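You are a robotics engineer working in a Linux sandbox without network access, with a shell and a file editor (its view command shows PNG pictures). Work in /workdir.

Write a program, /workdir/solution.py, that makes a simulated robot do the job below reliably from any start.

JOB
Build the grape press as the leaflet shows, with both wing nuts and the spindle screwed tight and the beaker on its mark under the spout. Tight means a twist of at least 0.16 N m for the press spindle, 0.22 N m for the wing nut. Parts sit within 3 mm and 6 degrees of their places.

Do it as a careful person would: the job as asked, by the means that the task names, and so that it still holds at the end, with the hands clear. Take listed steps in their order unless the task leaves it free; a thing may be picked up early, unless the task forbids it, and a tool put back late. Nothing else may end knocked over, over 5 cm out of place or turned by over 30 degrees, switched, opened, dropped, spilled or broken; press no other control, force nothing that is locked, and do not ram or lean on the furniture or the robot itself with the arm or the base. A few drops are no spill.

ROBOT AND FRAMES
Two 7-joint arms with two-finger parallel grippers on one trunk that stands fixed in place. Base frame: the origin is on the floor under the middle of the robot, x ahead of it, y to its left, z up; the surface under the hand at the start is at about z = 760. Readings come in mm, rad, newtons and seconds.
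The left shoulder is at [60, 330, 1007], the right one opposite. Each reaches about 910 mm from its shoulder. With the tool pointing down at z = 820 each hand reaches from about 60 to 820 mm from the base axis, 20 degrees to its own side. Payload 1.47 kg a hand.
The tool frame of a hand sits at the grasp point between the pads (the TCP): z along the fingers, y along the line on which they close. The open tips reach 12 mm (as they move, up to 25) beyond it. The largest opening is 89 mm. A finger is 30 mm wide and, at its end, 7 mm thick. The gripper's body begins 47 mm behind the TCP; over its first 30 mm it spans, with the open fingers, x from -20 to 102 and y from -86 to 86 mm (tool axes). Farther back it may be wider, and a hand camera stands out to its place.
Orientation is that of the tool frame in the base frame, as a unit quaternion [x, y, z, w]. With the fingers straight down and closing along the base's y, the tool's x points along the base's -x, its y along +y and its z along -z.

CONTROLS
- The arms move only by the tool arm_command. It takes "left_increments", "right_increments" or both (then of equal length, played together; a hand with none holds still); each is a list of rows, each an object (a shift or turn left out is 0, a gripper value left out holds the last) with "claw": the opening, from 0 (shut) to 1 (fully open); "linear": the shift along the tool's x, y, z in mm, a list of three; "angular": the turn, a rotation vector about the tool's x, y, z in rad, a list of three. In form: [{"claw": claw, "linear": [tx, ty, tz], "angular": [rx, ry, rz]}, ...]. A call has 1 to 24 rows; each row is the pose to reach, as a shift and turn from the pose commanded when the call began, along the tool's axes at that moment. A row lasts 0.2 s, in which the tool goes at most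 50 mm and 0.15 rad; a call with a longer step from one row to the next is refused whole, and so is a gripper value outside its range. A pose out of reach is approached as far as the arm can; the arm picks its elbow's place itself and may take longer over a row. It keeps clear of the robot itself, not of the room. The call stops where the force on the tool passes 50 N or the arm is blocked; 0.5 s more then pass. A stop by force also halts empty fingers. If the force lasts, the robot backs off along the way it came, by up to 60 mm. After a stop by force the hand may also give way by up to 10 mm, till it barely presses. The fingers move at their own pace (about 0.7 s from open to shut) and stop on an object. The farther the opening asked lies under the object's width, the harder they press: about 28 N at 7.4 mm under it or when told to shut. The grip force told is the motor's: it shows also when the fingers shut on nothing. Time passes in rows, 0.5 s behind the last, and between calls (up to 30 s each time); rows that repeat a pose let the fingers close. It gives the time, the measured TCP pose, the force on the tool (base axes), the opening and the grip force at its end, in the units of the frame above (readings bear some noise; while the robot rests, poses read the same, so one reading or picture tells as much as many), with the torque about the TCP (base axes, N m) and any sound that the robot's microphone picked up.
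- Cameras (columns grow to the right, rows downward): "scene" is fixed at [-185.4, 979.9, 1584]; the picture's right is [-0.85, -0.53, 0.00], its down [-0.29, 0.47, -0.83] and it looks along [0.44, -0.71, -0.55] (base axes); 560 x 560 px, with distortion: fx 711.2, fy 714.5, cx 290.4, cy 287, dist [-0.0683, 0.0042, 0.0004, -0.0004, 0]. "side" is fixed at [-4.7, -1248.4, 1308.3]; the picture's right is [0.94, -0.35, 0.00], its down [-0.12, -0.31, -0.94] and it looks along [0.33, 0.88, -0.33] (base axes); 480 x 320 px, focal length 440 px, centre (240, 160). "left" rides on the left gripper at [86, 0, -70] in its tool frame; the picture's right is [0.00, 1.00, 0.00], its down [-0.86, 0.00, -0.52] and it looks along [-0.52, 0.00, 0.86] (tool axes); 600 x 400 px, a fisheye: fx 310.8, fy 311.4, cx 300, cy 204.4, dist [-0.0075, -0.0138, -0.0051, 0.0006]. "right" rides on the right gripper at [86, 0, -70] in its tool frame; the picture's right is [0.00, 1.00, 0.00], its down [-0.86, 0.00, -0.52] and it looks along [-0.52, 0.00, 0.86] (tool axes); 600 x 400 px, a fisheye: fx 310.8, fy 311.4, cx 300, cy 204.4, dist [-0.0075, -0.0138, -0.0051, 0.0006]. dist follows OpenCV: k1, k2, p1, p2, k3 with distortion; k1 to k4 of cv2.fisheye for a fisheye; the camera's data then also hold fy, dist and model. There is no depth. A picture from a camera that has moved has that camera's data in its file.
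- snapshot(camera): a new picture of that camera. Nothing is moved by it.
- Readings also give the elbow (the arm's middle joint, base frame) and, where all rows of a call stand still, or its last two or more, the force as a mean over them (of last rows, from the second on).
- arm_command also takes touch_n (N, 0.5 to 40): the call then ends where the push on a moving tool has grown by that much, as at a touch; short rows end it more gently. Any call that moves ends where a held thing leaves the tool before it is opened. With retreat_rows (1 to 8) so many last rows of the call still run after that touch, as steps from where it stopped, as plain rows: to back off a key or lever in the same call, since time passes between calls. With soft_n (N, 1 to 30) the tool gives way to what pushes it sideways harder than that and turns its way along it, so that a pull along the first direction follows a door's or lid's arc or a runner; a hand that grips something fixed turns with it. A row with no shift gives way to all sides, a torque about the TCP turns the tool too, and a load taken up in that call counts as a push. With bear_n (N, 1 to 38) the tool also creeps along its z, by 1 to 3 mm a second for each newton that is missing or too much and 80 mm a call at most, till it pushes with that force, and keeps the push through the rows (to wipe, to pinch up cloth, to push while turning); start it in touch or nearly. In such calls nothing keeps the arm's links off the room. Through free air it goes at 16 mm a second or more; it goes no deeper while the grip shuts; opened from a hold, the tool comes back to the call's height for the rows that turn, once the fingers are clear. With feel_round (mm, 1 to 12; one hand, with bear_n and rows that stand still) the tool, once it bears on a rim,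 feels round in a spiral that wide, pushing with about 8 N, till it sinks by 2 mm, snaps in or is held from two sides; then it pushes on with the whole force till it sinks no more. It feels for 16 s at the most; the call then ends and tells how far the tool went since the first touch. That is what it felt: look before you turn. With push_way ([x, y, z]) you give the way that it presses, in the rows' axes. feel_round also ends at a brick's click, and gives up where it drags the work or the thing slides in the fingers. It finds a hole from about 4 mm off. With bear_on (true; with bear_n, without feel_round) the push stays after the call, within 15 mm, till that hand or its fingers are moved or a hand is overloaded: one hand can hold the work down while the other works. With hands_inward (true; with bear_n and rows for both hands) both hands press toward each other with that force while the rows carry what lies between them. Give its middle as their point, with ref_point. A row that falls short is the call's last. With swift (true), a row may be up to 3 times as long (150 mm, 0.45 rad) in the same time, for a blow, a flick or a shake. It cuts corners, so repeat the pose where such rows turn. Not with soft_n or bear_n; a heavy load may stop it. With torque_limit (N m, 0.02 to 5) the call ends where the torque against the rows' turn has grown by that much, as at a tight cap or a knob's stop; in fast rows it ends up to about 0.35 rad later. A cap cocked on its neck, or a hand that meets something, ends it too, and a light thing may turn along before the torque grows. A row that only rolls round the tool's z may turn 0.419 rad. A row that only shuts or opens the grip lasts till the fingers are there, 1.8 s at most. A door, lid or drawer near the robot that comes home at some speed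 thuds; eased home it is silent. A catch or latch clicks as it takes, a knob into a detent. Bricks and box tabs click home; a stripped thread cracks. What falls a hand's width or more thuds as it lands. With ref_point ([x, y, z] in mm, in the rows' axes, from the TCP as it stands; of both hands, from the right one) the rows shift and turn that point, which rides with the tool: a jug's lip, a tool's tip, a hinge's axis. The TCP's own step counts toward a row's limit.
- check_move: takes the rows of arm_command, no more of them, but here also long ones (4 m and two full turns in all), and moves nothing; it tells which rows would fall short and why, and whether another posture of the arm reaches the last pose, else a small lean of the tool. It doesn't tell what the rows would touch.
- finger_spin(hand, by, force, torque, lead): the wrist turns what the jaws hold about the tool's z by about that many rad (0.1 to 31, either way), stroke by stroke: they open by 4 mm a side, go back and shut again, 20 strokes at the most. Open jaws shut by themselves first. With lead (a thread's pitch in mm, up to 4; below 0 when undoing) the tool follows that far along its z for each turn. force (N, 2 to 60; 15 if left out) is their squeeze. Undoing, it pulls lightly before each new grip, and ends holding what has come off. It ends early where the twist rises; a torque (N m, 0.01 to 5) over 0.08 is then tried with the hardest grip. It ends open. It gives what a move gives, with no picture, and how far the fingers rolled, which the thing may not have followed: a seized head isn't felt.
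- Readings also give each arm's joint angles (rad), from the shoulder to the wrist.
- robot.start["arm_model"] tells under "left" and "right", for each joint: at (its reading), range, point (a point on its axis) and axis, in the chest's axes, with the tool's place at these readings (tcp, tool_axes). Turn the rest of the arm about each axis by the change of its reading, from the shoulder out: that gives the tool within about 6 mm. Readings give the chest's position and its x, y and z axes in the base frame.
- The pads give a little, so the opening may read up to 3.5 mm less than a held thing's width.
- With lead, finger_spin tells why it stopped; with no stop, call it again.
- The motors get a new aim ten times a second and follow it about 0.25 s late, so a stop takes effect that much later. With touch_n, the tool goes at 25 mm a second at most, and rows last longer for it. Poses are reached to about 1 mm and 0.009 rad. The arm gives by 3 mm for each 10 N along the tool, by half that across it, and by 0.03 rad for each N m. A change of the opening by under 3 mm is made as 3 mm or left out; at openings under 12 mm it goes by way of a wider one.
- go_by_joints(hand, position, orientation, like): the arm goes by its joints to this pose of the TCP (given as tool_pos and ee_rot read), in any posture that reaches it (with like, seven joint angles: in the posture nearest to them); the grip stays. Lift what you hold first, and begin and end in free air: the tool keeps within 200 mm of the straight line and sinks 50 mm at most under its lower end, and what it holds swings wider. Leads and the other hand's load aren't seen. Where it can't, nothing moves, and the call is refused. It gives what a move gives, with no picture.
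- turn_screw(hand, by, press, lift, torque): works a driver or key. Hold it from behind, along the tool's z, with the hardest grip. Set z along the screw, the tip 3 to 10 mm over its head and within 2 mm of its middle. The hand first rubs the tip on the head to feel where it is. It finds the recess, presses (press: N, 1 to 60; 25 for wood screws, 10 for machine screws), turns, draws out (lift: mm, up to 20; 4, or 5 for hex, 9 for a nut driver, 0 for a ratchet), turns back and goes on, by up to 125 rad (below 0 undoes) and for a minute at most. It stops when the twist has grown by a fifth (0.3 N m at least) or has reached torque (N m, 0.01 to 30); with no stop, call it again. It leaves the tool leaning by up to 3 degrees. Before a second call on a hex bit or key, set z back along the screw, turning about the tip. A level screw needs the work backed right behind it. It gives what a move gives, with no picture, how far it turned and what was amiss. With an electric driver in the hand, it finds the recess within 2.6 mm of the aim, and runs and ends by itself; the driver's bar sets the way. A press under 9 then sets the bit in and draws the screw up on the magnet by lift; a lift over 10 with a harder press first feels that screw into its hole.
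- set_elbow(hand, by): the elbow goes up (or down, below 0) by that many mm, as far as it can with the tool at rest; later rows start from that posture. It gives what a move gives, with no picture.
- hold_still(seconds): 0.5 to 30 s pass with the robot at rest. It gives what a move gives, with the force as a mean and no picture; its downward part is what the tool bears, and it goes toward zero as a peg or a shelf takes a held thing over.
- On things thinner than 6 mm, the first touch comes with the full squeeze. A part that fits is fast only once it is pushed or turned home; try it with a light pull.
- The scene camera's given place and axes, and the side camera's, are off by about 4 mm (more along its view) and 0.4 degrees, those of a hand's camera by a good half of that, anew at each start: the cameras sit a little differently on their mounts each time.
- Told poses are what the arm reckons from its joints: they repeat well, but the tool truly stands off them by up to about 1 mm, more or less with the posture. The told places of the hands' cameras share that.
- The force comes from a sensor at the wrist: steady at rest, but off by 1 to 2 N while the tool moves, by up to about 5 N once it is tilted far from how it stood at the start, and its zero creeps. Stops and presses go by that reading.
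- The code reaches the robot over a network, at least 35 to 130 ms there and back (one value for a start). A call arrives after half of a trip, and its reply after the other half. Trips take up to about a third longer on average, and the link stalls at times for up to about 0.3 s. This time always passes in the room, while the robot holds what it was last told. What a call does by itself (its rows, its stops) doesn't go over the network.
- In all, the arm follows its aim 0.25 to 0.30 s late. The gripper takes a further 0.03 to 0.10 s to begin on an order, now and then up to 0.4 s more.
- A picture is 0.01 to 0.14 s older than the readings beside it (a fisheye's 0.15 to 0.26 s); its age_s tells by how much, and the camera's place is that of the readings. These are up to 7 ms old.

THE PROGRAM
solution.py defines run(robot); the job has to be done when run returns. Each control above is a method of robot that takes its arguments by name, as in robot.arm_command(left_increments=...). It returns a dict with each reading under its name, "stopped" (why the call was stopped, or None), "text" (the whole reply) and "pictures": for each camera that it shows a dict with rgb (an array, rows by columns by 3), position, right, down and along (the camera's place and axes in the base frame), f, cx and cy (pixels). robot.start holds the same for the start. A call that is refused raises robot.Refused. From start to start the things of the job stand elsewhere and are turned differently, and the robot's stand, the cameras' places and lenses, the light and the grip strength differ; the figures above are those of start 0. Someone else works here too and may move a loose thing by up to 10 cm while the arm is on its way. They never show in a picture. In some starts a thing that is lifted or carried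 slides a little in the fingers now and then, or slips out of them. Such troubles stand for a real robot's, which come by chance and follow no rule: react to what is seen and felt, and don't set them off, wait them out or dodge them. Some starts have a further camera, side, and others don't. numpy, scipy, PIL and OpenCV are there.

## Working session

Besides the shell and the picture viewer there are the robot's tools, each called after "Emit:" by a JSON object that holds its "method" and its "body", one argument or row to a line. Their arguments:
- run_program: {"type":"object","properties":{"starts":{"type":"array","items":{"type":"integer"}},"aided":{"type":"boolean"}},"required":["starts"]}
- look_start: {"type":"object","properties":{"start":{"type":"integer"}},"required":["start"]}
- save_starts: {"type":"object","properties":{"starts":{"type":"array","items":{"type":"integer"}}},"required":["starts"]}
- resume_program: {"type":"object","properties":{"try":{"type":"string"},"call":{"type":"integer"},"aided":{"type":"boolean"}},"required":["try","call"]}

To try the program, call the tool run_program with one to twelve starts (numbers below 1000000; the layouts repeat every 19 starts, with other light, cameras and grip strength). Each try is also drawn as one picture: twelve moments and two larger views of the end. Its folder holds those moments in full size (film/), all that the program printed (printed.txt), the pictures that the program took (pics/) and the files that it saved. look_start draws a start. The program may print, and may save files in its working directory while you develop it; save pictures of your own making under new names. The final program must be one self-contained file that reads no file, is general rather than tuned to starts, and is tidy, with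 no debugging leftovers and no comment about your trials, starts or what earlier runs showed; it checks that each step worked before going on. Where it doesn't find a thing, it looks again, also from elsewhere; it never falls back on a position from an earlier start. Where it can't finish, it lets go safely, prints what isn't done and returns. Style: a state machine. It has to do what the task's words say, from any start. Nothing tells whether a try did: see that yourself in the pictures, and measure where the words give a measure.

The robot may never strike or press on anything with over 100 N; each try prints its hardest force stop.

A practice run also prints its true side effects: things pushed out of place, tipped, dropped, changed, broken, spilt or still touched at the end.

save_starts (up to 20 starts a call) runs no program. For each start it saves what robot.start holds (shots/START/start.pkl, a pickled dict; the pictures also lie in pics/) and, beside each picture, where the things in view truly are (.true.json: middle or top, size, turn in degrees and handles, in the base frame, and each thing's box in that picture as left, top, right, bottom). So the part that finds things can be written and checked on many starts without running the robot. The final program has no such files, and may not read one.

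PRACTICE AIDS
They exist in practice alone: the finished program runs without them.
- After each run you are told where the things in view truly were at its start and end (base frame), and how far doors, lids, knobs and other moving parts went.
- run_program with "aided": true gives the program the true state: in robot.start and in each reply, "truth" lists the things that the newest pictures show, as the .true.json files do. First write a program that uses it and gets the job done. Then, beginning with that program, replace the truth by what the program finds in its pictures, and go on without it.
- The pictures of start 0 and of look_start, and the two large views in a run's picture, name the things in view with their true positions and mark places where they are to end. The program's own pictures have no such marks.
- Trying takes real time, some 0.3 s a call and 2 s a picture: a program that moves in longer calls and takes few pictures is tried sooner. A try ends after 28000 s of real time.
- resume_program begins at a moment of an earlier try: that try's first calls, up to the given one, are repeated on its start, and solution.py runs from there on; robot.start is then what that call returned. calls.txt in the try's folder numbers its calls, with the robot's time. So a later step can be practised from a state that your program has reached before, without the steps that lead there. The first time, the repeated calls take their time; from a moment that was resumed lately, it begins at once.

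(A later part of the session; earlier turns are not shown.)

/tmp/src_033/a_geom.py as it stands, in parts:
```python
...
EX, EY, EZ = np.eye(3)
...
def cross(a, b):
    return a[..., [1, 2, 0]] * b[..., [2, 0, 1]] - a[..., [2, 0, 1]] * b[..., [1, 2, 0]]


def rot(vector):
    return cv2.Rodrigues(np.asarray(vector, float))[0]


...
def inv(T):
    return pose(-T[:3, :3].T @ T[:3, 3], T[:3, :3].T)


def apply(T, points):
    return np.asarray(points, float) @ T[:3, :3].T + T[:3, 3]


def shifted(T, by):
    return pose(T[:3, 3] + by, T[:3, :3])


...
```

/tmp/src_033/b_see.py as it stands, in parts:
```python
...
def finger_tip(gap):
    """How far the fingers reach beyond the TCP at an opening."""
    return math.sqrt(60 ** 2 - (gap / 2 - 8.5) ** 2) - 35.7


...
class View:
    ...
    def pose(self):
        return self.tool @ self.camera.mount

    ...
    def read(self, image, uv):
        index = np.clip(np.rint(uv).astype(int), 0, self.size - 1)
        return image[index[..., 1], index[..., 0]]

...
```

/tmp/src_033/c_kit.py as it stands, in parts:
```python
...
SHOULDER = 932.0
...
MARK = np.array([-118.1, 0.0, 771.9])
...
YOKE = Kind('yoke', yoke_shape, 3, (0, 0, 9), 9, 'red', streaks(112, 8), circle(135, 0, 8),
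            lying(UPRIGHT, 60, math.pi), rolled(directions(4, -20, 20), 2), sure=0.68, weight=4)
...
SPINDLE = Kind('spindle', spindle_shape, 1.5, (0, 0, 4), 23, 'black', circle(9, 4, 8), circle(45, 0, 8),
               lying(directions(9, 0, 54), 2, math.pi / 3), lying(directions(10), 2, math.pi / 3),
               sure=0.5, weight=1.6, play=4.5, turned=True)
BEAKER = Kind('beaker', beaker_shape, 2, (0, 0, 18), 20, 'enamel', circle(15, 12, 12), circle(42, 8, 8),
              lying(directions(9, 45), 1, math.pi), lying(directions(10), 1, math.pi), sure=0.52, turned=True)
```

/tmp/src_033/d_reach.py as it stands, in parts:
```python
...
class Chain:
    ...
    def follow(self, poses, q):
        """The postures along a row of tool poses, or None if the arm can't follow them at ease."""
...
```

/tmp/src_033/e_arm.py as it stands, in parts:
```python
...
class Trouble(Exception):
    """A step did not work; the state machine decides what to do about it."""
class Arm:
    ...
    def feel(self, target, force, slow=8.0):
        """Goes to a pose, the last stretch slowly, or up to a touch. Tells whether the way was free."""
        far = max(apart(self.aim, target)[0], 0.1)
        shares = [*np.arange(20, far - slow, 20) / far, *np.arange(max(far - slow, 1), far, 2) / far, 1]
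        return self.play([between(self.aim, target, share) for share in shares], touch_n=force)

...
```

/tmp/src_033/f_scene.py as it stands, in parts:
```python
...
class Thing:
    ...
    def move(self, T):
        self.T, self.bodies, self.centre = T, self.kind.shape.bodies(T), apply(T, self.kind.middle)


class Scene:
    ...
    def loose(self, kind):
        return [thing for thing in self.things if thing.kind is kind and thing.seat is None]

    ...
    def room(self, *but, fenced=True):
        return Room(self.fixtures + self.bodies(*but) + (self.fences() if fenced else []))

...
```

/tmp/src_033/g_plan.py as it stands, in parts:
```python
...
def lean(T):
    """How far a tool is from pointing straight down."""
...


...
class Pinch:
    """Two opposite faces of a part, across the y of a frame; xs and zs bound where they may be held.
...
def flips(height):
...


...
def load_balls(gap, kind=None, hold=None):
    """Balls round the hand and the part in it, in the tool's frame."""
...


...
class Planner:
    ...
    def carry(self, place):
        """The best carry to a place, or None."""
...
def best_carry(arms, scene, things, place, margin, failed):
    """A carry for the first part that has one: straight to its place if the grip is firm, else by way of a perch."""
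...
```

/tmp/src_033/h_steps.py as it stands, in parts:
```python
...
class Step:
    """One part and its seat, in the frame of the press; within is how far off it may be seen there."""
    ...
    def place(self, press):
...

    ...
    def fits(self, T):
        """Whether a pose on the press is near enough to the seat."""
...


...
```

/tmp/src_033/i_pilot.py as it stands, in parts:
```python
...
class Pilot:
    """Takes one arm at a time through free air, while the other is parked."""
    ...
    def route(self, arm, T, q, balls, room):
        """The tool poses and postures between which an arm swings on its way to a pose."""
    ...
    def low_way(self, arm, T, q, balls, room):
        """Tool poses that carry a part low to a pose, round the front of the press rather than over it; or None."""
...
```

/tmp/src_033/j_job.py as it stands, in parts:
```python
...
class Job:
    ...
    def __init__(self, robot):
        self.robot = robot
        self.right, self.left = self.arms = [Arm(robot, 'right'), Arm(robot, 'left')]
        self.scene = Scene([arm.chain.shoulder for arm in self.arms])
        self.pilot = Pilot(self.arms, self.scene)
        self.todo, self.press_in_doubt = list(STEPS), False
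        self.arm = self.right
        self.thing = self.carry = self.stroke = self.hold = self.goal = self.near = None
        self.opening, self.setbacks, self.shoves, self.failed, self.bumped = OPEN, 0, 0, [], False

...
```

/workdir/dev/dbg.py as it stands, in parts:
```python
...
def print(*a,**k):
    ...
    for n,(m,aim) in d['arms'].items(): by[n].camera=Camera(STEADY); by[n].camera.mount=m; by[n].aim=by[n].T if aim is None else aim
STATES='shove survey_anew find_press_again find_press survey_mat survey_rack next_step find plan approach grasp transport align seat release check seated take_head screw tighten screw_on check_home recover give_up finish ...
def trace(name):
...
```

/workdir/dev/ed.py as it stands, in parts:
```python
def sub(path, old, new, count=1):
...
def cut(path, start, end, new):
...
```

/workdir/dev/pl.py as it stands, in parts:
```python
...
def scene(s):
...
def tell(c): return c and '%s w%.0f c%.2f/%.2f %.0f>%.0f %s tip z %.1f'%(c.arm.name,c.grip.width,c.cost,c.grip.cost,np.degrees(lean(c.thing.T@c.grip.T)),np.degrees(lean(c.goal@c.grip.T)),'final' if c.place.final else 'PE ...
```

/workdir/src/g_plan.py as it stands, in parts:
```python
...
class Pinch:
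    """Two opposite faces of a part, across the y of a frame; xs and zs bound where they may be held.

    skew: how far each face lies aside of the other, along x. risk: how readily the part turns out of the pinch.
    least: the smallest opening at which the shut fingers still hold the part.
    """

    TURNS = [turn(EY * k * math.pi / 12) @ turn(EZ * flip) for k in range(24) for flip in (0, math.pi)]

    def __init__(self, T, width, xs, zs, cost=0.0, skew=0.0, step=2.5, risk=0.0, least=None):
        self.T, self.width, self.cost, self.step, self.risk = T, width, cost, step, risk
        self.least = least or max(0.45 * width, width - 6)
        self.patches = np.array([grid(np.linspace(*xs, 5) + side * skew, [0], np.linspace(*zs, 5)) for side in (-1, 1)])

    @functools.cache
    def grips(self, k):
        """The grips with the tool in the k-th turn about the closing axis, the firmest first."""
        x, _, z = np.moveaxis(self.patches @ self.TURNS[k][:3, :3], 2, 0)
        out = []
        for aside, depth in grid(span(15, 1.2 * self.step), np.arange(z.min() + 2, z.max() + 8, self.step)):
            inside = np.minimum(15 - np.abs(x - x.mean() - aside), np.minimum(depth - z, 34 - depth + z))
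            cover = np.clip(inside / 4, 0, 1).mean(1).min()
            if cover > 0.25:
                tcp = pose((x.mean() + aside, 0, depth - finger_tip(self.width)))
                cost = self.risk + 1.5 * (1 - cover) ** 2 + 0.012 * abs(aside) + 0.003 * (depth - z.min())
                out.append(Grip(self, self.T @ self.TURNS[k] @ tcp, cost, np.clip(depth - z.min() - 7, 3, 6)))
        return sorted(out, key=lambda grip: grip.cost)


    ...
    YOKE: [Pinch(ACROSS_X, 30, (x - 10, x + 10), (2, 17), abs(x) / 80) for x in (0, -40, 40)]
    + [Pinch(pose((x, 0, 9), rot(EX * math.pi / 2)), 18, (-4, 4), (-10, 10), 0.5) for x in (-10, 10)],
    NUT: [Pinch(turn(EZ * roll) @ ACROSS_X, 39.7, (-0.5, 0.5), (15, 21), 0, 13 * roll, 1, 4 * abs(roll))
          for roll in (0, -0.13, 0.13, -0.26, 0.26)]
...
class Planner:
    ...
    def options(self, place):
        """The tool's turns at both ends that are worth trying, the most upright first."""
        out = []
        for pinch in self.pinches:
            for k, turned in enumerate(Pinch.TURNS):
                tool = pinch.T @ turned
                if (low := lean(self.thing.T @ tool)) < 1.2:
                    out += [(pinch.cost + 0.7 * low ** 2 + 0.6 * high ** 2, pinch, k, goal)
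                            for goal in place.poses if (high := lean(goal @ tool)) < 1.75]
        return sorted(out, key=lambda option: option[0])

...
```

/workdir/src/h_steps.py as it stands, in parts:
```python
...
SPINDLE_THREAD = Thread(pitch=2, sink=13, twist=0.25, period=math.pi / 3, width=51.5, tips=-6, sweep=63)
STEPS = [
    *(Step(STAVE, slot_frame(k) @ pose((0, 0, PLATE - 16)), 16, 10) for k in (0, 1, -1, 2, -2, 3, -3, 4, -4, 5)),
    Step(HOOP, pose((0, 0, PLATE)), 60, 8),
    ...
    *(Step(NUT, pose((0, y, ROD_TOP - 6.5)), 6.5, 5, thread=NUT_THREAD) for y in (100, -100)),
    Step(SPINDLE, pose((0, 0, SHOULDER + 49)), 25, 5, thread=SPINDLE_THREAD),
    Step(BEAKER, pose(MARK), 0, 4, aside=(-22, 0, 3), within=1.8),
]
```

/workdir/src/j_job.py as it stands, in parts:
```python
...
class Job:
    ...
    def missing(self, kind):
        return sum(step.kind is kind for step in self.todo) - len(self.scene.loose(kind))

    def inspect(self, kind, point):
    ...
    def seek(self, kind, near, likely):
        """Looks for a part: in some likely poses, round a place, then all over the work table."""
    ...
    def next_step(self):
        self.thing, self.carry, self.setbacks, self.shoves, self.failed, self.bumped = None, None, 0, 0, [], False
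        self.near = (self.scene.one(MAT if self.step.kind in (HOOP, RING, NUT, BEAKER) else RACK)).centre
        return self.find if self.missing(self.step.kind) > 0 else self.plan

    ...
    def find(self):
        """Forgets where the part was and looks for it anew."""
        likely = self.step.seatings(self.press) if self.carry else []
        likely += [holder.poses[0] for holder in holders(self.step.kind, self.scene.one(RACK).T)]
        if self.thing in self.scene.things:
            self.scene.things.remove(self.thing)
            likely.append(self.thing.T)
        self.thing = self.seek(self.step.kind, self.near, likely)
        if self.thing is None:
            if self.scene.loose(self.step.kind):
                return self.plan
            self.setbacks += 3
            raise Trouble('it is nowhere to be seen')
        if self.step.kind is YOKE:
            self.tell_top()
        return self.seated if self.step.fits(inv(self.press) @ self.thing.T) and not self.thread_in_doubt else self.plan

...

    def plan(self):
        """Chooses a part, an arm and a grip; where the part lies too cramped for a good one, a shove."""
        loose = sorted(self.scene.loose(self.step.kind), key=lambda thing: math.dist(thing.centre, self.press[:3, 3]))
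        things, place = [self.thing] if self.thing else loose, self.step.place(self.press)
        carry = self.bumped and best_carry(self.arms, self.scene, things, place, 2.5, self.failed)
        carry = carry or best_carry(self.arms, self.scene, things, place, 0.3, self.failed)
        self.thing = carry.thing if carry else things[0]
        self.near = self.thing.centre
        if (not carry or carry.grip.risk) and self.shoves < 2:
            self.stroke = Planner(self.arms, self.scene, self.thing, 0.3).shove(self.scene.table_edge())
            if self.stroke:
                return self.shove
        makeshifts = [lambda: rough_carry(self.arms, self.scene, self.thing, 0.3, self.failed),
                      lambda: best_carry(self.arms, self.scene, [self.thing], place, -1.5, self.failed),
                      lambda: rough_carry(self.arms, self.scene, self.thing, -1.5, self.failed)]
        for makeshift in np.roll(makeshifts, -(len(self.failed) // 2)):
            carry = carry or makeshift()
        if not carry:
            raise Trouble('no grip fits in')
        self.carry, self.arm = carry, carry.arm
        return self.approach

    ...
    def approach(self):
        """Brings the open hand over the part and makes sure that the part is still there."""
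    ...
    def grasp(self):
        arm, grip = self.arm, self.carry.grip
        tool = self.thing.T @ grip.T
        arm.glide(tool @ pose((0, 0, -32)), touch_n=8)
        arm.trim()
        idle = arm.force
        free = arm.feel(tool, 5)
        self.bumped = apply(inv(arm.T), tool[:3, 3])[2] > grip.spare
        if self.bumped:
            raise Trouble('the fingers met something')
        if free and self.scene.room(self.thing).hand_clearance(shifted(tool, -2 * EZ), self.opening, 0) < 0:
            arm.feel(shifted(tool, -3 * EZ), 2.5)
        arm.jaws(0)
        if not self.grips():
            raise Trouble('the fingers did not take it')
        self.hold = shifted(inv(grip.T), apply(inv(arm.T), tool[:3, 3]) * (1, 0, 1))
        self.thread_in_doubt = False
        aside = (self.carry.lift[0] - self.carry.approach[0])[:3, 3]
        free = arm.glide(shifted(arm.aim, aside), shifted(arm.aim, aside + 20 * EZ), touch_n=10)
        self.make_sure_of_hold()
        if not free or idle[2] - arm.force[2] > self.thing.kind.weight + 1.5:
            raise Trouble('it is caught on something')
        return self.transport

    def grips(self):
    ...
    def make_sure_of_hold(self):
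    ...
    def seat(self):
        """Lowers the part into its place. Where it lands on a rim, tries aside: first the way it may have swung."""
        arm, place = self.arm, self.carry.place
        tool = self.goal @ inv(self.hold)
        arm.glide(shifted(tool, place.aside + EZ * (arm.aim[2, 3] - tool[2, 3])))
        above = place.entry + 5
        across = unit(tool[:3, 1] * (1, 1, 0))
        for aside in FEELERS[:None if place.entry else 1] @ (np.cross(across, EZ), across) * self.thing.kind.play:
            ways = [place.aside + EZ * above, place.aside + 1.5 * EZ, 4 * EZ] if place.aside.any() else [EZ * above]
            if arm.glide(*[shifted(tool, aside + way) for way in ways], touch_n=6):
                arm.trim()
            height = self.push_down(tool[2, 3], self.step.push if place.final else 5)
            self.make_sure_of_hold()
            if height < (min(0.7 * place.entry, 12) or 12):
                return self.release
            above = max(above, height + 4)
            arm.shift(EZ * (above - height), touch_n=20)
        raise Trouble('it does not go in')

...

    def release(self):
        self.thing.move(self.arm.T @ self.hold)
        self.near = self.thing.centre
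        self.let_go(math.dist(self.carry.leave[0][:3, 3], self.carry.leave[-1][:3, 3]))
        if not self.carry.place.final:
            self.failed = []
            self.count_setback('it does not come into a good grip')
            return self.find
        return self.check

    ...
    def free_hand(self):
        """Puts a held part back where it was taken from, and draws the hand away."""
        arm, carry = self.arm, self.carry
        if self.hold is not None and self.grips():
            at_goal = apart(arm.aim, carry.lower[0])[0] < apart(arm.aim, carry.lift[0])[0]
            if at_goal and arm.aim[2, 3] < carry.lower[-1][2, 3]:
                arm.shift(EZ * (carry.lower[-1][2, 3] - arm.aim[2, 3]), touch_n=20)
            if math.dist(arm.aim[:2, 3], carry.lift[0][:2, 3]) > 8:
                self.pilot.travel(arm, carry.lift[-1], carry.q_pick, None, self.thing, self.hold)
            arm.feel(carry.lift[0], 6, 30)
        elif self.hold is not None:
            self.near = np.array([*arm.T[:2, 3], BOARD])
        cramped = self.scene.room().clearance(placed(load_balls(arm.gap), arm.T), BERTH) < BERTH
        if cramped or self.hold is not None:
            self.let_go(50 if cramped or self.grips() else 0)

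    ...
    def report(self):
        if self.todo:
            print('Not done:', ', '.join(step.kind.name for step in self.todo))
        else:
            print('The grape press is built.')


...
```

```bash
cd /workdir && export OPENBLAS_NUM_THREADS=1 && cp /tmp/src_033/j_job.py src/j_job.py && python3 - <<'E'
exec(open('/workdir/dev/ed.py').read())
sub('g_','''    least: the smallest opening at which the shut fingers still hold the part.
''','''    least: the smallest opening at which the shut fingers still hold the part. slant: how far the tool may lean.
''')
sub('g_','''step=2.5, risk=0.0, least=None):
        self.T, self.width, self.cost, self.step, self.risk = T, width, cost, step, risk
''','''step=2.5, risk=0.0, least=None, slant=1.2):
        self.T, self.width, self.cost, self.step, self.risk, self.slant = T, width, cost, step, risk, slant
''')
sub('g_','''    + [Pinch(pose((x, 0, 9), rot(EX * math.pi / 2)), 18, (-4, 4), (-10, 10), 0.5) for x in (-10, 10)],
''','''    + [Pinch(pose((x, y, 9), rot(EX * math.pi / 2)), 18, (-4, 4), (-10, 10), 0.5 + abs(y) / 100, slant=1.7)
       for x in (-10, 10) for y in (0, -58, 58, -68, 68)],
''')
sub('g_','''lean(self.thing.T @ tool)) < 1.2:''','''lean(self.thing.T @ tool)) < pinch.slant:''')
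sub('h_','''    Step(BEAKER, pose(MARK), 0, 4, aside=(-22, 0, 3), within=1.8),
]
''','''    Step(BEAKER, pose(MARK), 0, 4, aside=(-22, 0, 3), within=1.8),
]
# The yoke's two faces look alike, but its thread takes the spindle only from the top. This step tries that.
TRIAL = Step(SPINDLE, SPINDLE_SEAT, 25, 5)
''')
sub('h_','''    Step(SPINDLE, pose((0, 0, SHOULDER + 49)), 25''','''    Step(SPINDLE, SPINDLE_SEAT, 25''')
sub('h_','''STEPS = [
''','''SPINDLE_SEAT = pose((0, 0, SHOULDER + 49))
STEPS = [
''')
sub('j_','''        self.todo, self.press_in_doubt = list(STEPS), False
''','''        self.todo, self.press_in_doubt, self.astray, self.turnovers = list(STEPS), False, False, 0
''')
sub('j_','''        return sum(step.kind is kind for step in self.todo) - len(self.scene.loose(kind))
''','''        return sum(step.kind is kind for step in self.todo if step is not TRIAL) - len(self.scene.loose(kind))
''')
sub('j_','''self.setbacks, self.shoves, self.failed, self.bumped = None, None, 0, 0, [], False
''','''self.setbacks, self.shoves, self.failed = None, None, 0, 0, []
        self.bumped = self.astray = False
''')
cut('j_','''        self.thing = self.seek(self.step.kind, self.near, likely)''','''    def plan(self):''','''        last, self.thing = self.thing, self.seek(self.step.kind, self.near, likely)
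        if self.thing is None:
            if self.scene.loose(self.step.kind):
                return self.plan
            self.setbacks += 3
            raise Trouble('it is nowhere to be seen')
        if self.step.kind is YOKE:
            self.tell_top(last)
        return self.seated if self.step is not TRIAL and self.step.fits(inv(self.press) @ self.thing.T) else self.plan

    def tell_top(self, last):
        """The yoke's top faces as it last did. If it may have tumbled, it is taken to face up until that is tried."""
        yoke = self.thing
        if yoke.T[:3, 2] @ (last.T[:3, 2] if last and not self.astray else EZ) < 0:
            yoke.move(yoke.T @ flips(18)[1])
        if self.astray and TRIAL not in self.todo:
            self.todo.insert(1, TRIAL)

''')
sub('j_','''        self.hold = shifted(inv(grip.T), apply(inv(arm.T), tool[:3, 3]) * (1, 0, 1))
''','''        self.hold, self.astray = shifted(inv(grip.T), apply(inv(arm.T), tool[:3, 3]) * (1, 0, 1)), True
''')
sub('j_','''                return self.release
''','''                return self.try_thread if place.final and self.step is TRIAL else self.release
''')
sub('j_','''    def release(self):
''','''    def try_thread(self):
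        """Feels whether the yoke's thread stops the spindle, and puts that back. If not, the yoke is upside down."""
        start = (self.goal @ inv(self.hold))[2, 3]
        self.arm.feel(shifted(self.arm.aim, EZ * (start - 9 - self.arm.aim[2, 3])), 5, 16)
        self.make_sure_of_hold()
        stopped = self.arm.T[2, 3] > start - 5
        self.thing.move(self.carry.lift[0] @ self.hold)
        self.free_hand()
        return self.step_done if stopped else self.turn_over

    def turn_over(self):
        yoke = next(thing for thing in self.scene.things if thing.kind is YOKE)
        yoke.seat, self.turnovers = None, self.turnovers + 1
        yoke.move(yoke.T @ flips(18)[1])
        self.todo.insert(0, next(step for step in STEPS if step.kind is YOKE))
        return self.next_step if self.turnovers <= 3 else self.finish

    def release(self):
''')
sub('j_','''            arm.feel(carry.lift[0], 6, 30)
''','''            arm.feel(carry.lift[0], 6, 30)
            self.astray = not self.grips()
''')
sub('j_','''step.kind.name for step in self.todo))''','''step.kind.name for step in self.todo if step is not TRIAL))''')
E
sed -i "s/^STATES='shove /STATES='try_thread turn_over shove /" dev/dbg.py
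cat > /tmp/flip3.py <<'E'
exec(open('/workdir/dev/rp.py').read())
for s in range(19):
    arms,sc,pr=scene(s)
    for step in STEPS[:14]:
        th=min(sc.loose(step.kind),key=lambda t:math.dist(t.centre,pr[:3,3])); th.move(pr@step.seat); th.seat=step.seat
    th.seat=None; th.move(th.T@flips(18)[1]); t0=time.time()
    c=best_carry(arms,sc,[th],STEPS[13].place(pr),0.3,[]); arm=c.arm
    A=inv(pr)@th.T@c.grip.T; B=inv(pr)@c.goal@c.grip.T; hold=inv(c.grip.T)
    p=arm.chain.follow([c.approach[-1],c.approach[0],shifted(c.lift[0],20*EZ)],c.q_pick); arm.q=p[-1]; arm.aim=shifted(c.lift[0],20*EZ); arm.gap=18
    pil=Pilot(arms,sc); balls,room=load_balls(18,YOKE,hold),sc.room(th)
    way=pil.low_way(arm,c.lower[-1],c.q_place,balls,room); how='low'
    if not way:
        try:
            r=pil.route(arm,c.lower[-1],c.q_place,balls,room); how='route%d'%len(r); way=[arm.chain.pose(q) for (_,a),(_,b) in zip(r,r[1:]) for q in np.linspace(a,b,20)]
        except Trouble: how='NOWAY'; way=[arm.aim]
    com=apply(hold,YOKE.middle)-EZ*(finger_tip(18)-8); lever=max(abs(np.cross(T[:3,:3]@com,EZ)@T[:3,1]) for T in way)
    print(s,tell(c)[:34],'(%.0f,%.0f)>(%.0f,%.0f)'%(*A[:2,3],*B[:2,3]),A[:2,2].round(1),B[:2,2].round(1),how,len(way),'top %.0f'%max(T[2,3] for T in way),'lever %.0f'%lever,(c.q_place-c.q_pick).round(1),round(time.time()-t0),flush=True)
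E
timeout -s INT 550 python3 /tmp/flip3.py 2>&1 | cut -c1-220
```

```text
0 right w18 c4.50/0.09 90>90 final t (-26,71)>(-26,-71) [ 1. -0.] [ 1. -0.] low 34 top 1105 lever 9 [-0.2 -0.6 -0.   0.5 -0.2 -0.1  3. ] 13
1 right w18 c4.44/0.15 90>90 final t (-20,64)>(-20,-64) [ 0.5 -0.9] [0.5 0.9] route2 20 top 1296 lever 30 [-1.4 -1.1 -0.   1.2  2.9 -0.6  4.6] 6
2 left w18 c4.58/0.09 90>90 final ti (-26,71)>(-26,-71) [1. 0.] [ 1. -0.] low 38 top 1030 lever 11 [-0.1  0.2 -0.  -0.5  0.  -0.1 -3.5] 7
3 right w18 c3.90/0.17 90>59 PERCH t (-24,68)>(-138,-310) [ 0.7 -0.7] [0.5 0.7] route3 40 top 1316 lever 42 [-2.4 -0.6 -0.1  0.8  2.  -0.6  4.7] 67
4 right w18 c4.45/0.15 90>90 final t (20,-64)>(-20,-64) [-0.5  0.9] [0.5 0.9] low 35 top 1109 lever 50 [ 0.  -1.3 -0.   1.7  0.7 -0.9  3. ] 4
5 right w18 c4.44/0.15 90>90 final t (-20,64)>(-20,-64) [ 0.5 -0.9] [0.5 0.9] route3 40 top 1296 lever 35 [-1.3 -1.2 -0.   1.3  3.  -0.8  4.6] 7
6 right w18 c4.46/0.15 90>90 final t (20,-64)>(-20,-64) [-0.5  0.9] [0.5 0.9] low 34 top 1111 lever 50 [ 0.3 -1.2  0.   1.5  0.9 -1.   3. ] 5
7 left w18 c4.46/0.05 90>90 final ti (-26,-62)>(-26,62) [1.  0.3] [ 1.  -0.3] low 32 top 1015 lever 23 [-0.4 -0.8 -0.   0.8 -0.8 -0.5 -2.9] 5
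8 right w18 c4.44/0.15 90>90 final t (-20,64)>(-20,-64) [ 0.5 -0.9] [0.5 0.9] route2 20 top 1296 lever 31 [-1.4 -1.  -0.   1.1  2.9 -0.6  4.6] 6
9 left w18 c4.57/0.09 90>90 final ti (-26,71)>(-26,-71) [1. 0.] [ 1. -0.] low 38 top 1016 lever 11 [-0.1  0.2 -0.  -0.5 -0.  -0.1 -3.5] 6
10 right w18 c4.44/0.15 90>90 final t (20,-64)>(-20,-64) [-0.5  0.9] [0.5 0.9] low 36 top 1078 lever 49 [-0.  -1.3  0.   1.6  0.7 -0.8  3.1] 4
11 right w18 c4.38/0.07 90>90 final t (-20,68)>(-20,-68) [ 0.7 -0.7] [0.7 0.7] low 48 top 1031 lever 29 [-1.1 -0.9 -0.   0.9  3.5 -0.7  4.4] 5
12 right w18 c4.44/0.15 90>90 final t (-20,64)>(-20,-64) [ 0.5 -0.9] [0.5 0.9] route2 20 top 1296 lever 29 [-1.5 -0.9 -0.   0.9  2.8 -0.5  4.5] 7
13 left w18 c4.66/0.06 90>90 final ti (-29,58)>(-29,-58) [1. 0.] [ 1. -0.] low 37 top 1135 lever 13 [-0.1  0.2 -0.  -0.5 -0.  -0.1 -3.4] 6
14 left w18 c4.58/0.09 90>90 final ti (-26,71)>(-26,-71) [1. 0.] [ 1. -0.] low 38 top 1030 lever 11 [-0.1  0.2 -0.  -0.5 -0.1 -0.1 -3.5] 10
15 right w18 c4.36/0.07 90>90 final t (-19,67)>(-19,-67) [ 0.7 -0.7] [0.7 0.7] route3 40 top 1281 lever 46 [-1.3 -0.7 -0.   0.6  3.4 -0.5  4.4] 7
16 left w18 c4.58/0.09 90>90 final ti (-26,71)>(-26,-71) [1. 0.] [1. 0.] low 38 top 1030 lever 11 [-0.1  0.2 -0.  -0.5 -0.1 -0.1 -3.5] 7
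17 right w18 c4.35/0.07 90>90 final t (-19,67)>(-19,-67) [ 0.7 -0.7] [0.7 0.7] low 48 top 1031 lever 27 [-1.1 -0.8 -0.   0.9  3.6 -0.7  4.4] 5
18 right w18 c4.44/0.15 90>90 final t (-20,64)>(-20,-64) [ 0.5 -0.9] [0.5 0.9] route2 20 top 1296 lever 28 [-1.7 -0.8 -0.   0.7  2.6 -0.4  4.5] 8
```

```bash
cd /workdir; ls; wc -l src/*.py; cat mk.sh; cat dev/dbg.py
```

```text
dev
mk.sh
pics
runs
shots
solution.py
src
start0
tool_list.py
   280 src/a_geom.py
   293 src/b_see.py
   220 src/c_kit.py
    92 src/c_spot.py
   169 src/d_reach.py
   109 src/e_arm.py
   196 src/f_scene.py
   346 src/g_plan.py
    64 src/h_steps.py
   162 src/i_pilot.py
   517 src/j_job.py
  2448 total
#!/bin/bash
# ./mk.sh            -> final program;  ./mk.sh d ["extra python"] -> with debug layer
cd /workdir
if [ -n "$1" ]; then cat src/*.py dev/dbg.py > solution.py; echo "$2" >> solution.py; else cat src/*.py > solution.py; fi
python3 -c "import ast;ast.parse(open('solution.py').read())"; python3 -m pyflakes solution.py 2>/dev/null | head; wc -l solution.py


# ---- DEBUG
import pickle, time, os, glob
np.set_printoptions(suppress=True,precision=2,linewidth=200,legacy='1.25')
TRUTH=[None]; SAMPLES=[]; COLLECT=False; LOG=[]; TRACE=[]; FITS=[]; CALLS=[0]; NOW=[0.0]; CK={}
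import builtins
OUT=open('log.txt','w',buffering=1); NOTES=[]
def print(*a,**k):
    builtins.print(*a,file=OUT,**k)
    if str(a[0])[:1].isalpha(): NOTES.append(f'{CALLS[0]}:{a[0]}')
def show(T): return np.r_[T[:3,3],np.degrees([yaw_of(T),tilt_of(T)])].round(1)
def diff(A,B): return np.r_[A[:3,3]-B[:3,3],np.degrees(rotvec(A@inv(B)))].round(1)
_vinit=View.__init__
def _vi(self,picture,camera,tool,gap):
    _vinit(self,picture,camera,tool,gap); self.n=len(LOG)
    LOG.append(dict(picture=dict(picture,rgb=cv2.imencode('.png',np.asarray(picture['rgb']))[1]),tool=tool,gap=gap,camera=camera,call=CALLS[0],truth=TRUTH[0]))
View.__init__=_vi
def note(tag,fit,T0,name=''):
    FITS.append((tag,name,[v.n for v in fit.views],T0,fit.T))
    print(f'    {tag} {name} v{[v.n for v in fit.views]} m{fit.match:.2f} e{fit.evidence:.0f} d{diff(fit.T,T0)}')
def wrapm(cls,name,f):
    old=getattr(cls,name); setattr(cls,name,lambda self,*a,**k:f(old,self,*a,**k))
def _refit(old,self,thing,*a,**k):
    f=old(self,thing,*a,**k)
    if len(f.views)==1: note('refit',f,thing.T,thing.kind.name)
    return f
wrapm(Scene,'refit',_refit)
def _rec(old,self,kind,views,poses,*a,**k):
    f=old(self,kind,views,poses,*a,**k); note('rec',f,min(poses,key=lambda T:np.dot(apart(T,f.T),(1,20))),kind.name); return f
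wrapm(Scene,'recognise',_rec)
def _fp(old,self,views,T,*a,**k):
    f=old(self,views,T,*a,**k); note('press',f,T,'press base')
    if k.get('camera'): print('    mount',diff(k['camera'].mount,MOUNT),show(f.T))
    return f
wrapm(Scene,'fit_press',_fp)
def _sc(old,self,kind,views,*a):
    t=time.process_time(); f=old(self,kind,views,*a)
    if f: FITS.append(('closely',kind.name,[v.n for v in views],f.T,f.T))
    print(f'    closely {kind.name} v{[v.n for v in views]} {time.process_time()-t:.1f}s',f and (round(f.match,2),round(f.evidence),apply(f.T,kind.middle).round(1),f.T[:3,2].round(2))); return f
wrapm(Scene,'search_closely',_sc)
def _rv(old,self,views):
    b={t:t.T for t in self.things}; g=old(self,views)
    for t in g: print('    gone',t.kind.name,t.centre.round(0))
    for t in b:
        if t.kind.level and t.T is not b[t]: print('    tray moved',diff(t.T,b[t]))
    return g
wrapm(Scene,'review',_rv)
def _search(old,self,kind,views,*a,**k):
    t=time.process_time(); r=old(self,kind,views,*a,**k)
    for x in r: FITS.append(('search',kind.name,[v.n for v in views],x.T,x.T))
    print(f'    search {kind.name} v{[v.n for v in views]} {k} {time.process_time()-t:.1f}s',[(x.centre.round(1),x.T[:3,2].round(2),round(math.degrees(yaw_of(x.T)))) for x in r]); return r
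wrapm(Scene,'search',_search)
_fih=fit_in_hand
def fit_in_hand(kind,hold,view):
    f=_fih(kind,hold,view); FITS.append(('hand',kind.name,[view.n],view.tool@hold,f.T))
    H=inv(view.tool)@f.T; print(f'    hand {kind.name} v{view.n} m{f.match:.2f} d{diff(H,hold)}'); return f
def _take(old,self,reply,*a):
    r=old(self,reply,*a); NOW[0]=reply['time']
    extra=[l[:150] for l in reply['text'].split('\n') if l and not l.startswith(('left_','right_','chest','time')) and 'allow a turn' not in l and 'as much as was asked' not in l and 'amount asked' not in l]
    if extra and CALLS[0]: print('    !',CALLS[0],extra)
    return r
wrapm(Arm,'take',_take)
def _feel(old,self,target,*a):
    r=old(self,target,*a); print(f'    feel {"free" if r else "touch"} {diff(self.T,target)[:3]} F{self.force}'); return r
wrapm(Arm,'feel',_feel)
def _play(old,self,poses,gap=None,**k):
    r=old(self,poses,gap,**k)
    if 'torque_limit' in k: print(f'    stroke {r} z{self.T[2,3]:.1f} roll {self.roll:.2f} F{self.force} M{self.moment[2]:.2f} gap{self.gap}')
    elif len(poses)==3 and poses[0] is poses[1]: print(f'{self.moment[2]:.2f}',end=' ')
    elif gap==0: print(f'    shut {self.gap} F{self.force}')
    return r
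wrapm(Arm,'play',_play)
class Counted:
    def __init__(s,robot): s.r=robot; s.Refused=robot.Refused; s.start=robot.start
    def __getattr__(s,n):
        if n.startswith('__') or n=='r': raise AttributeError(n)
        f=getattr(s.r,n)
        def g(**k):
            CALLS[0]+=1
            try: r=f(**k)
            except s.Refused as e:
                print('    refused',CALLS[0],n,str(e)[:80]); TRACE.append((CALLS[0],n,k,None)); raise
            if n=='snapshot': TRUTH[0]=r.get('truth')
            TRACE.append((CALLS[0],n,{a:(b[-1],len(b)) if a.endswith('increments') else b for a,b in k.items()},{a:b for a,b in r.items() if a not in('pictures','truth','text')})); return r
        return g
KINDS={k.name:k for k in (PRESS,LEAFLET,RACK,MAT,STAVE,YOKE,PLUNGER,SPINDLE,RING,HOOP,BEAKER,NUT)}
def freeze(job,state):
    th=job.scene.things
    return dict(state=state,things=[(t.kind.name,t.T,t.seat) for t in th],thing=th.index(job.thing) if job.thing in th else None,
                todo=len(job.todo),arm=job.arm.name,near=job.near,opening=job.opening,goal=job.goal,phase=job.pilot.phase,active=[a.name for a in job.pilot.active],
                arms={a.name:(a.camera.mount.copy(),a.aim) for a in job.arms},start={k:job.robot.start[k] for k in ('arm_model','chest position','chest axes')})
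def thaw(job,d):
    job.scene.things[:]=[Thing(KINDS[n],T) for n,T,_ in d['things']]
    for t,(_,_,seat) in zip(job.scene.things,d['things']): t.seat=seat
    job.thing=None if d['thing'] is None else job.scene.things[d['thing']]
    job.todo=STEPS[len(STEPS)-d['todo']:]; by={a.name:a for a in job.arms}
    job.arm=by[d['arm']]; job.near,job.opening,job.goal,job.pilot.phase=d['near'],d['opening'],d['goal'],d['phase']; job.pilot.active=[by[n] for n in d['active']]
    for n,(m,aim) in d['arms'].items(): by[n].camera=Camera(STEADY); by[n].camera.mount=m; by[n].aim=by[n].T if aim is None else aim
STATES='try_thread turn_over shove survey_anew find_press_again find_press survey_mat survey_rack next_step find plan approach grasp transport align seat release check seated take_head screw tighten screw_on check_home recover give_up finish'.split()
def trace(name):
    old=getattr(Job,name)
    def f(self):
        if name=='next_step' and STOP is not None and len(STEPS)-len(self.todo)>=STOP: return None
        if name in('survey_mat','survey_rack','next_step','find','plan','take_head','check'): CK[CALLS[0]]=freeze(self,name)
        print(f'[{CALLS[0]} t{NOW[0]:.0f} r{time.time()-T0:.0f}] {name}',f'=== {len(STEPS)-len(self.todo)} {self.step.kind.name}' if name=='next_step' else '')
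        r=old(self)
        if name=='plan' and r==self.approach:
            c=self.carry; print('    %s w%.0f c%.2f/%.2f %.0f>%.0f'%(c.arm.name,c.grip.width,c.cost,c.grip.cost,np.degrees(lean(c.thing.T@c.grip.T)),np.degrees(lean(c.goal@c.grip.T))),'final' if c.place.final else 'PERCH',c.thing.centre.round(0))
        if name=='check' and self.thing: print('    off',diff(inv(self.press)@self.thing.T,self.step.nearest(inv(self.press)@self.thing.T)))
        return r
    f.__name__=name; setattr(Job,name,f)
for _n in STATES:
    if hasattr(Job,_n): trace(_n)
def judge(robot,job):
    tr={}
    for cam in ('scene','right','left'):
        for t in robot.snapshot(camera=cam).get('truth',[]): tr[t['name'],tuple(t['centre'])]=t
    tr=list(tr.values()); b=[t for t in tr if t['name']=='grape press base'][0]
    a=math.radians(b['yaw']+90); a=a+np.clip(yaw_of(job.press)-a,-.0087,.0087)
    c=[np.array(b['centre'][:2])+30*np.array([math.cos(a),math.sin(a)])]
    st=[t['centre'][:2] for t in tr if 'stave' in t['name']]
    if len(st)==10 and math.dist(np.mean(st,0),c[0])<2: c+=[np.mean(st,0)]*2
    P=flat(*np.mean(c,0),0,a); out=[]; worst=0
    for t in tr:
        p=apply(inv(P),t['centre']); n=t['name'].split()[-1]
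        if n=='stave': worst=max(worst,min(math.dist(p,apply(s.seat,(0,0,38))) for s in STEPS[:10]))
        elif n!='base':
            g=dict(hoop=(0,0,842),ring=(0,0,887.5),plunger=(0,0,872),yoke=(0,0,941),beaker=(-118,0,790)).get(n)
            if g: d=p-g; out.append('%s %.1f,%.1f,%.1f'%(n,*d)+(' %.0fd'%wrap(t['yaw']-b['yaw'],180) if n in('hoop','ring') else ''))
    print(f'TRUE staves({len(st)}) {worst:.1f}; '+'; '.join(sorted(out)))
DROP=None; DROPPED=set(); RNG=[None]
def _tr(old,self):
    n=len(STEPS)-len(self.todo); rng=RNG[0]
    if DROP and n not in DROPPED:
        DROPPED.add(n)
        if rng.random()<DROP.get(self.step.kind.name,0):
            arm,c=self.arm,self.carry; u=rng.random()
            (first,start),*stops=self.pilot.route(arm,c.lower[-1],c.q_place,load_balls(arm.gap,self.thing.kind,self.hold),self.scene.room(self.thing))
            if u<0.35: arm.glide(between(arm.aim,first,0.3+0.7*rng.random()))
            elif u<0.85 and np.abs(stops[0][1]-start)[:6].max()<1.5: arm.glide(first); arm.swing(start+(stops[0][1]-start)*rng.random())
            else: old(self)
            print('DROP',self.step.kind.name,'u%.2f'%u,apply(inv(self.press),arm.T[:3,3]).round(0)); arm.jaws(arm.gap+6); arm.jaws(0)
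            if not self.grips(): raise Trouble('injected')
    return old(self)
def _gu(old,self):
    if not DROP or len(self.todo)<2 or self.step.kind is YOKE: return old(self)
    print('SKIPPED',self.step.kind.name)
    with contextlib.suppress(Trouble): self.free_hand()
    if self.thing in self.scene.things: self.thing.seat=inv(self.press)@self.thing.T
    return self.step_done
def named(name,f):
    old=getattr(Job,name)
    def g(self): return f(old,self)
    g.__name__=name; setattr(Job,name,g)
LYING=[]
def _rc(old,self):
    if not COLLECT: return old(self)
    kind=self.step.kind; self.setbacks=0
    with contextlib.suppress(Trouble): self.free_hand()
    self.hold=None
    if self.thing in self.scene.things: self.scene.things.remove(self.thing)
    self.robot.snapshot(camera='scene'); tr=list(TRUTH[0]); A=self.pilot.look_at(self.near,200+kind.radius,CLOSE_UP); B=[]; aim=None
    for v in A: tr+=LOG[v.n]['truth']
    new=[t for t in tr if t['name'].split()[-1]==kind.name.split()[-1] and all(math.dist(t['centre'],c)>14 for c in LYING+[x.centre for x in self.scene.things if x.kind is kind])]
    if new and new[0]['centre'][2]>700:
        LYING.append(new[0]['centre']); aim=np.array([*(new[0]['centre'][:2]+RNG[0].uniform(-70,70,2)),BOARD]); B=self.pilot.look_at(aim,200+kind.radius,CLOSE_UP)
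    print('SAMPLE',kind.name,new and new[0]['centre'],self.near.round(0))
    SAMPLES.append(dict(kind=kind.name,near=self.near,A=[v.n for v in A],aim=aim,B=[v.n for v in B],true=new and new[0],ck=freeze(self,'find')))
    return self.step_done
named('recover',_rc); named('transport',_tr); named('give_up',_gu)
RESUME=None; STOP=None; T0=time.time()
def run(robot):
    robot=Counted(robot); state=None
    if RESUME:
        d=pickle.load(open(f'/workdir/runs/{RESUME[0]}/log.pkl','rb'))['ck'][RESUME[1]]; CALLS[0]=RESUME[1]
        robot.start={**robot.start,**d['start']}
        if 'left_tool_pos' not in robot.start: robot.start={**robot.r.hold_still(seconds=0.5),**d['start']}; CALLS[0]+=1
    job=Job(robot); RNG[0]=np.random.default_rng(int(np.asarray(robot.r.start['pictures']['scene']['rgb']).sum()) if 'scene' in robot.r.start.get('pictures',{}) else 1)
    if RESUME: thaw(job,d); state=getattr(job,d['state'])
    try:
        job.run(state)
        if 'truth' in robot.start: judge(robot,job)
    finally:
        pickle.dump(dict(views=[dict(v,camera=None,mount=v['camera'].mount,cam=id(v['camera'])) for v in LOG],fits=FITS,ck=CK,trace=TRACE,samples=SAMPLES),open('log.pkl','wb'))
        print(f'END calls {CALLS[0]} t{NOW[0]:.0f} real {time.time()-T0:.0f} cpu {time.process_time():.0f} left {len(job.todo)}'); builtins.print(' | '.join([n[:40] for n in NOTES[:-3] if 'SKIP' in n]+NOTES[-3:]))
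```

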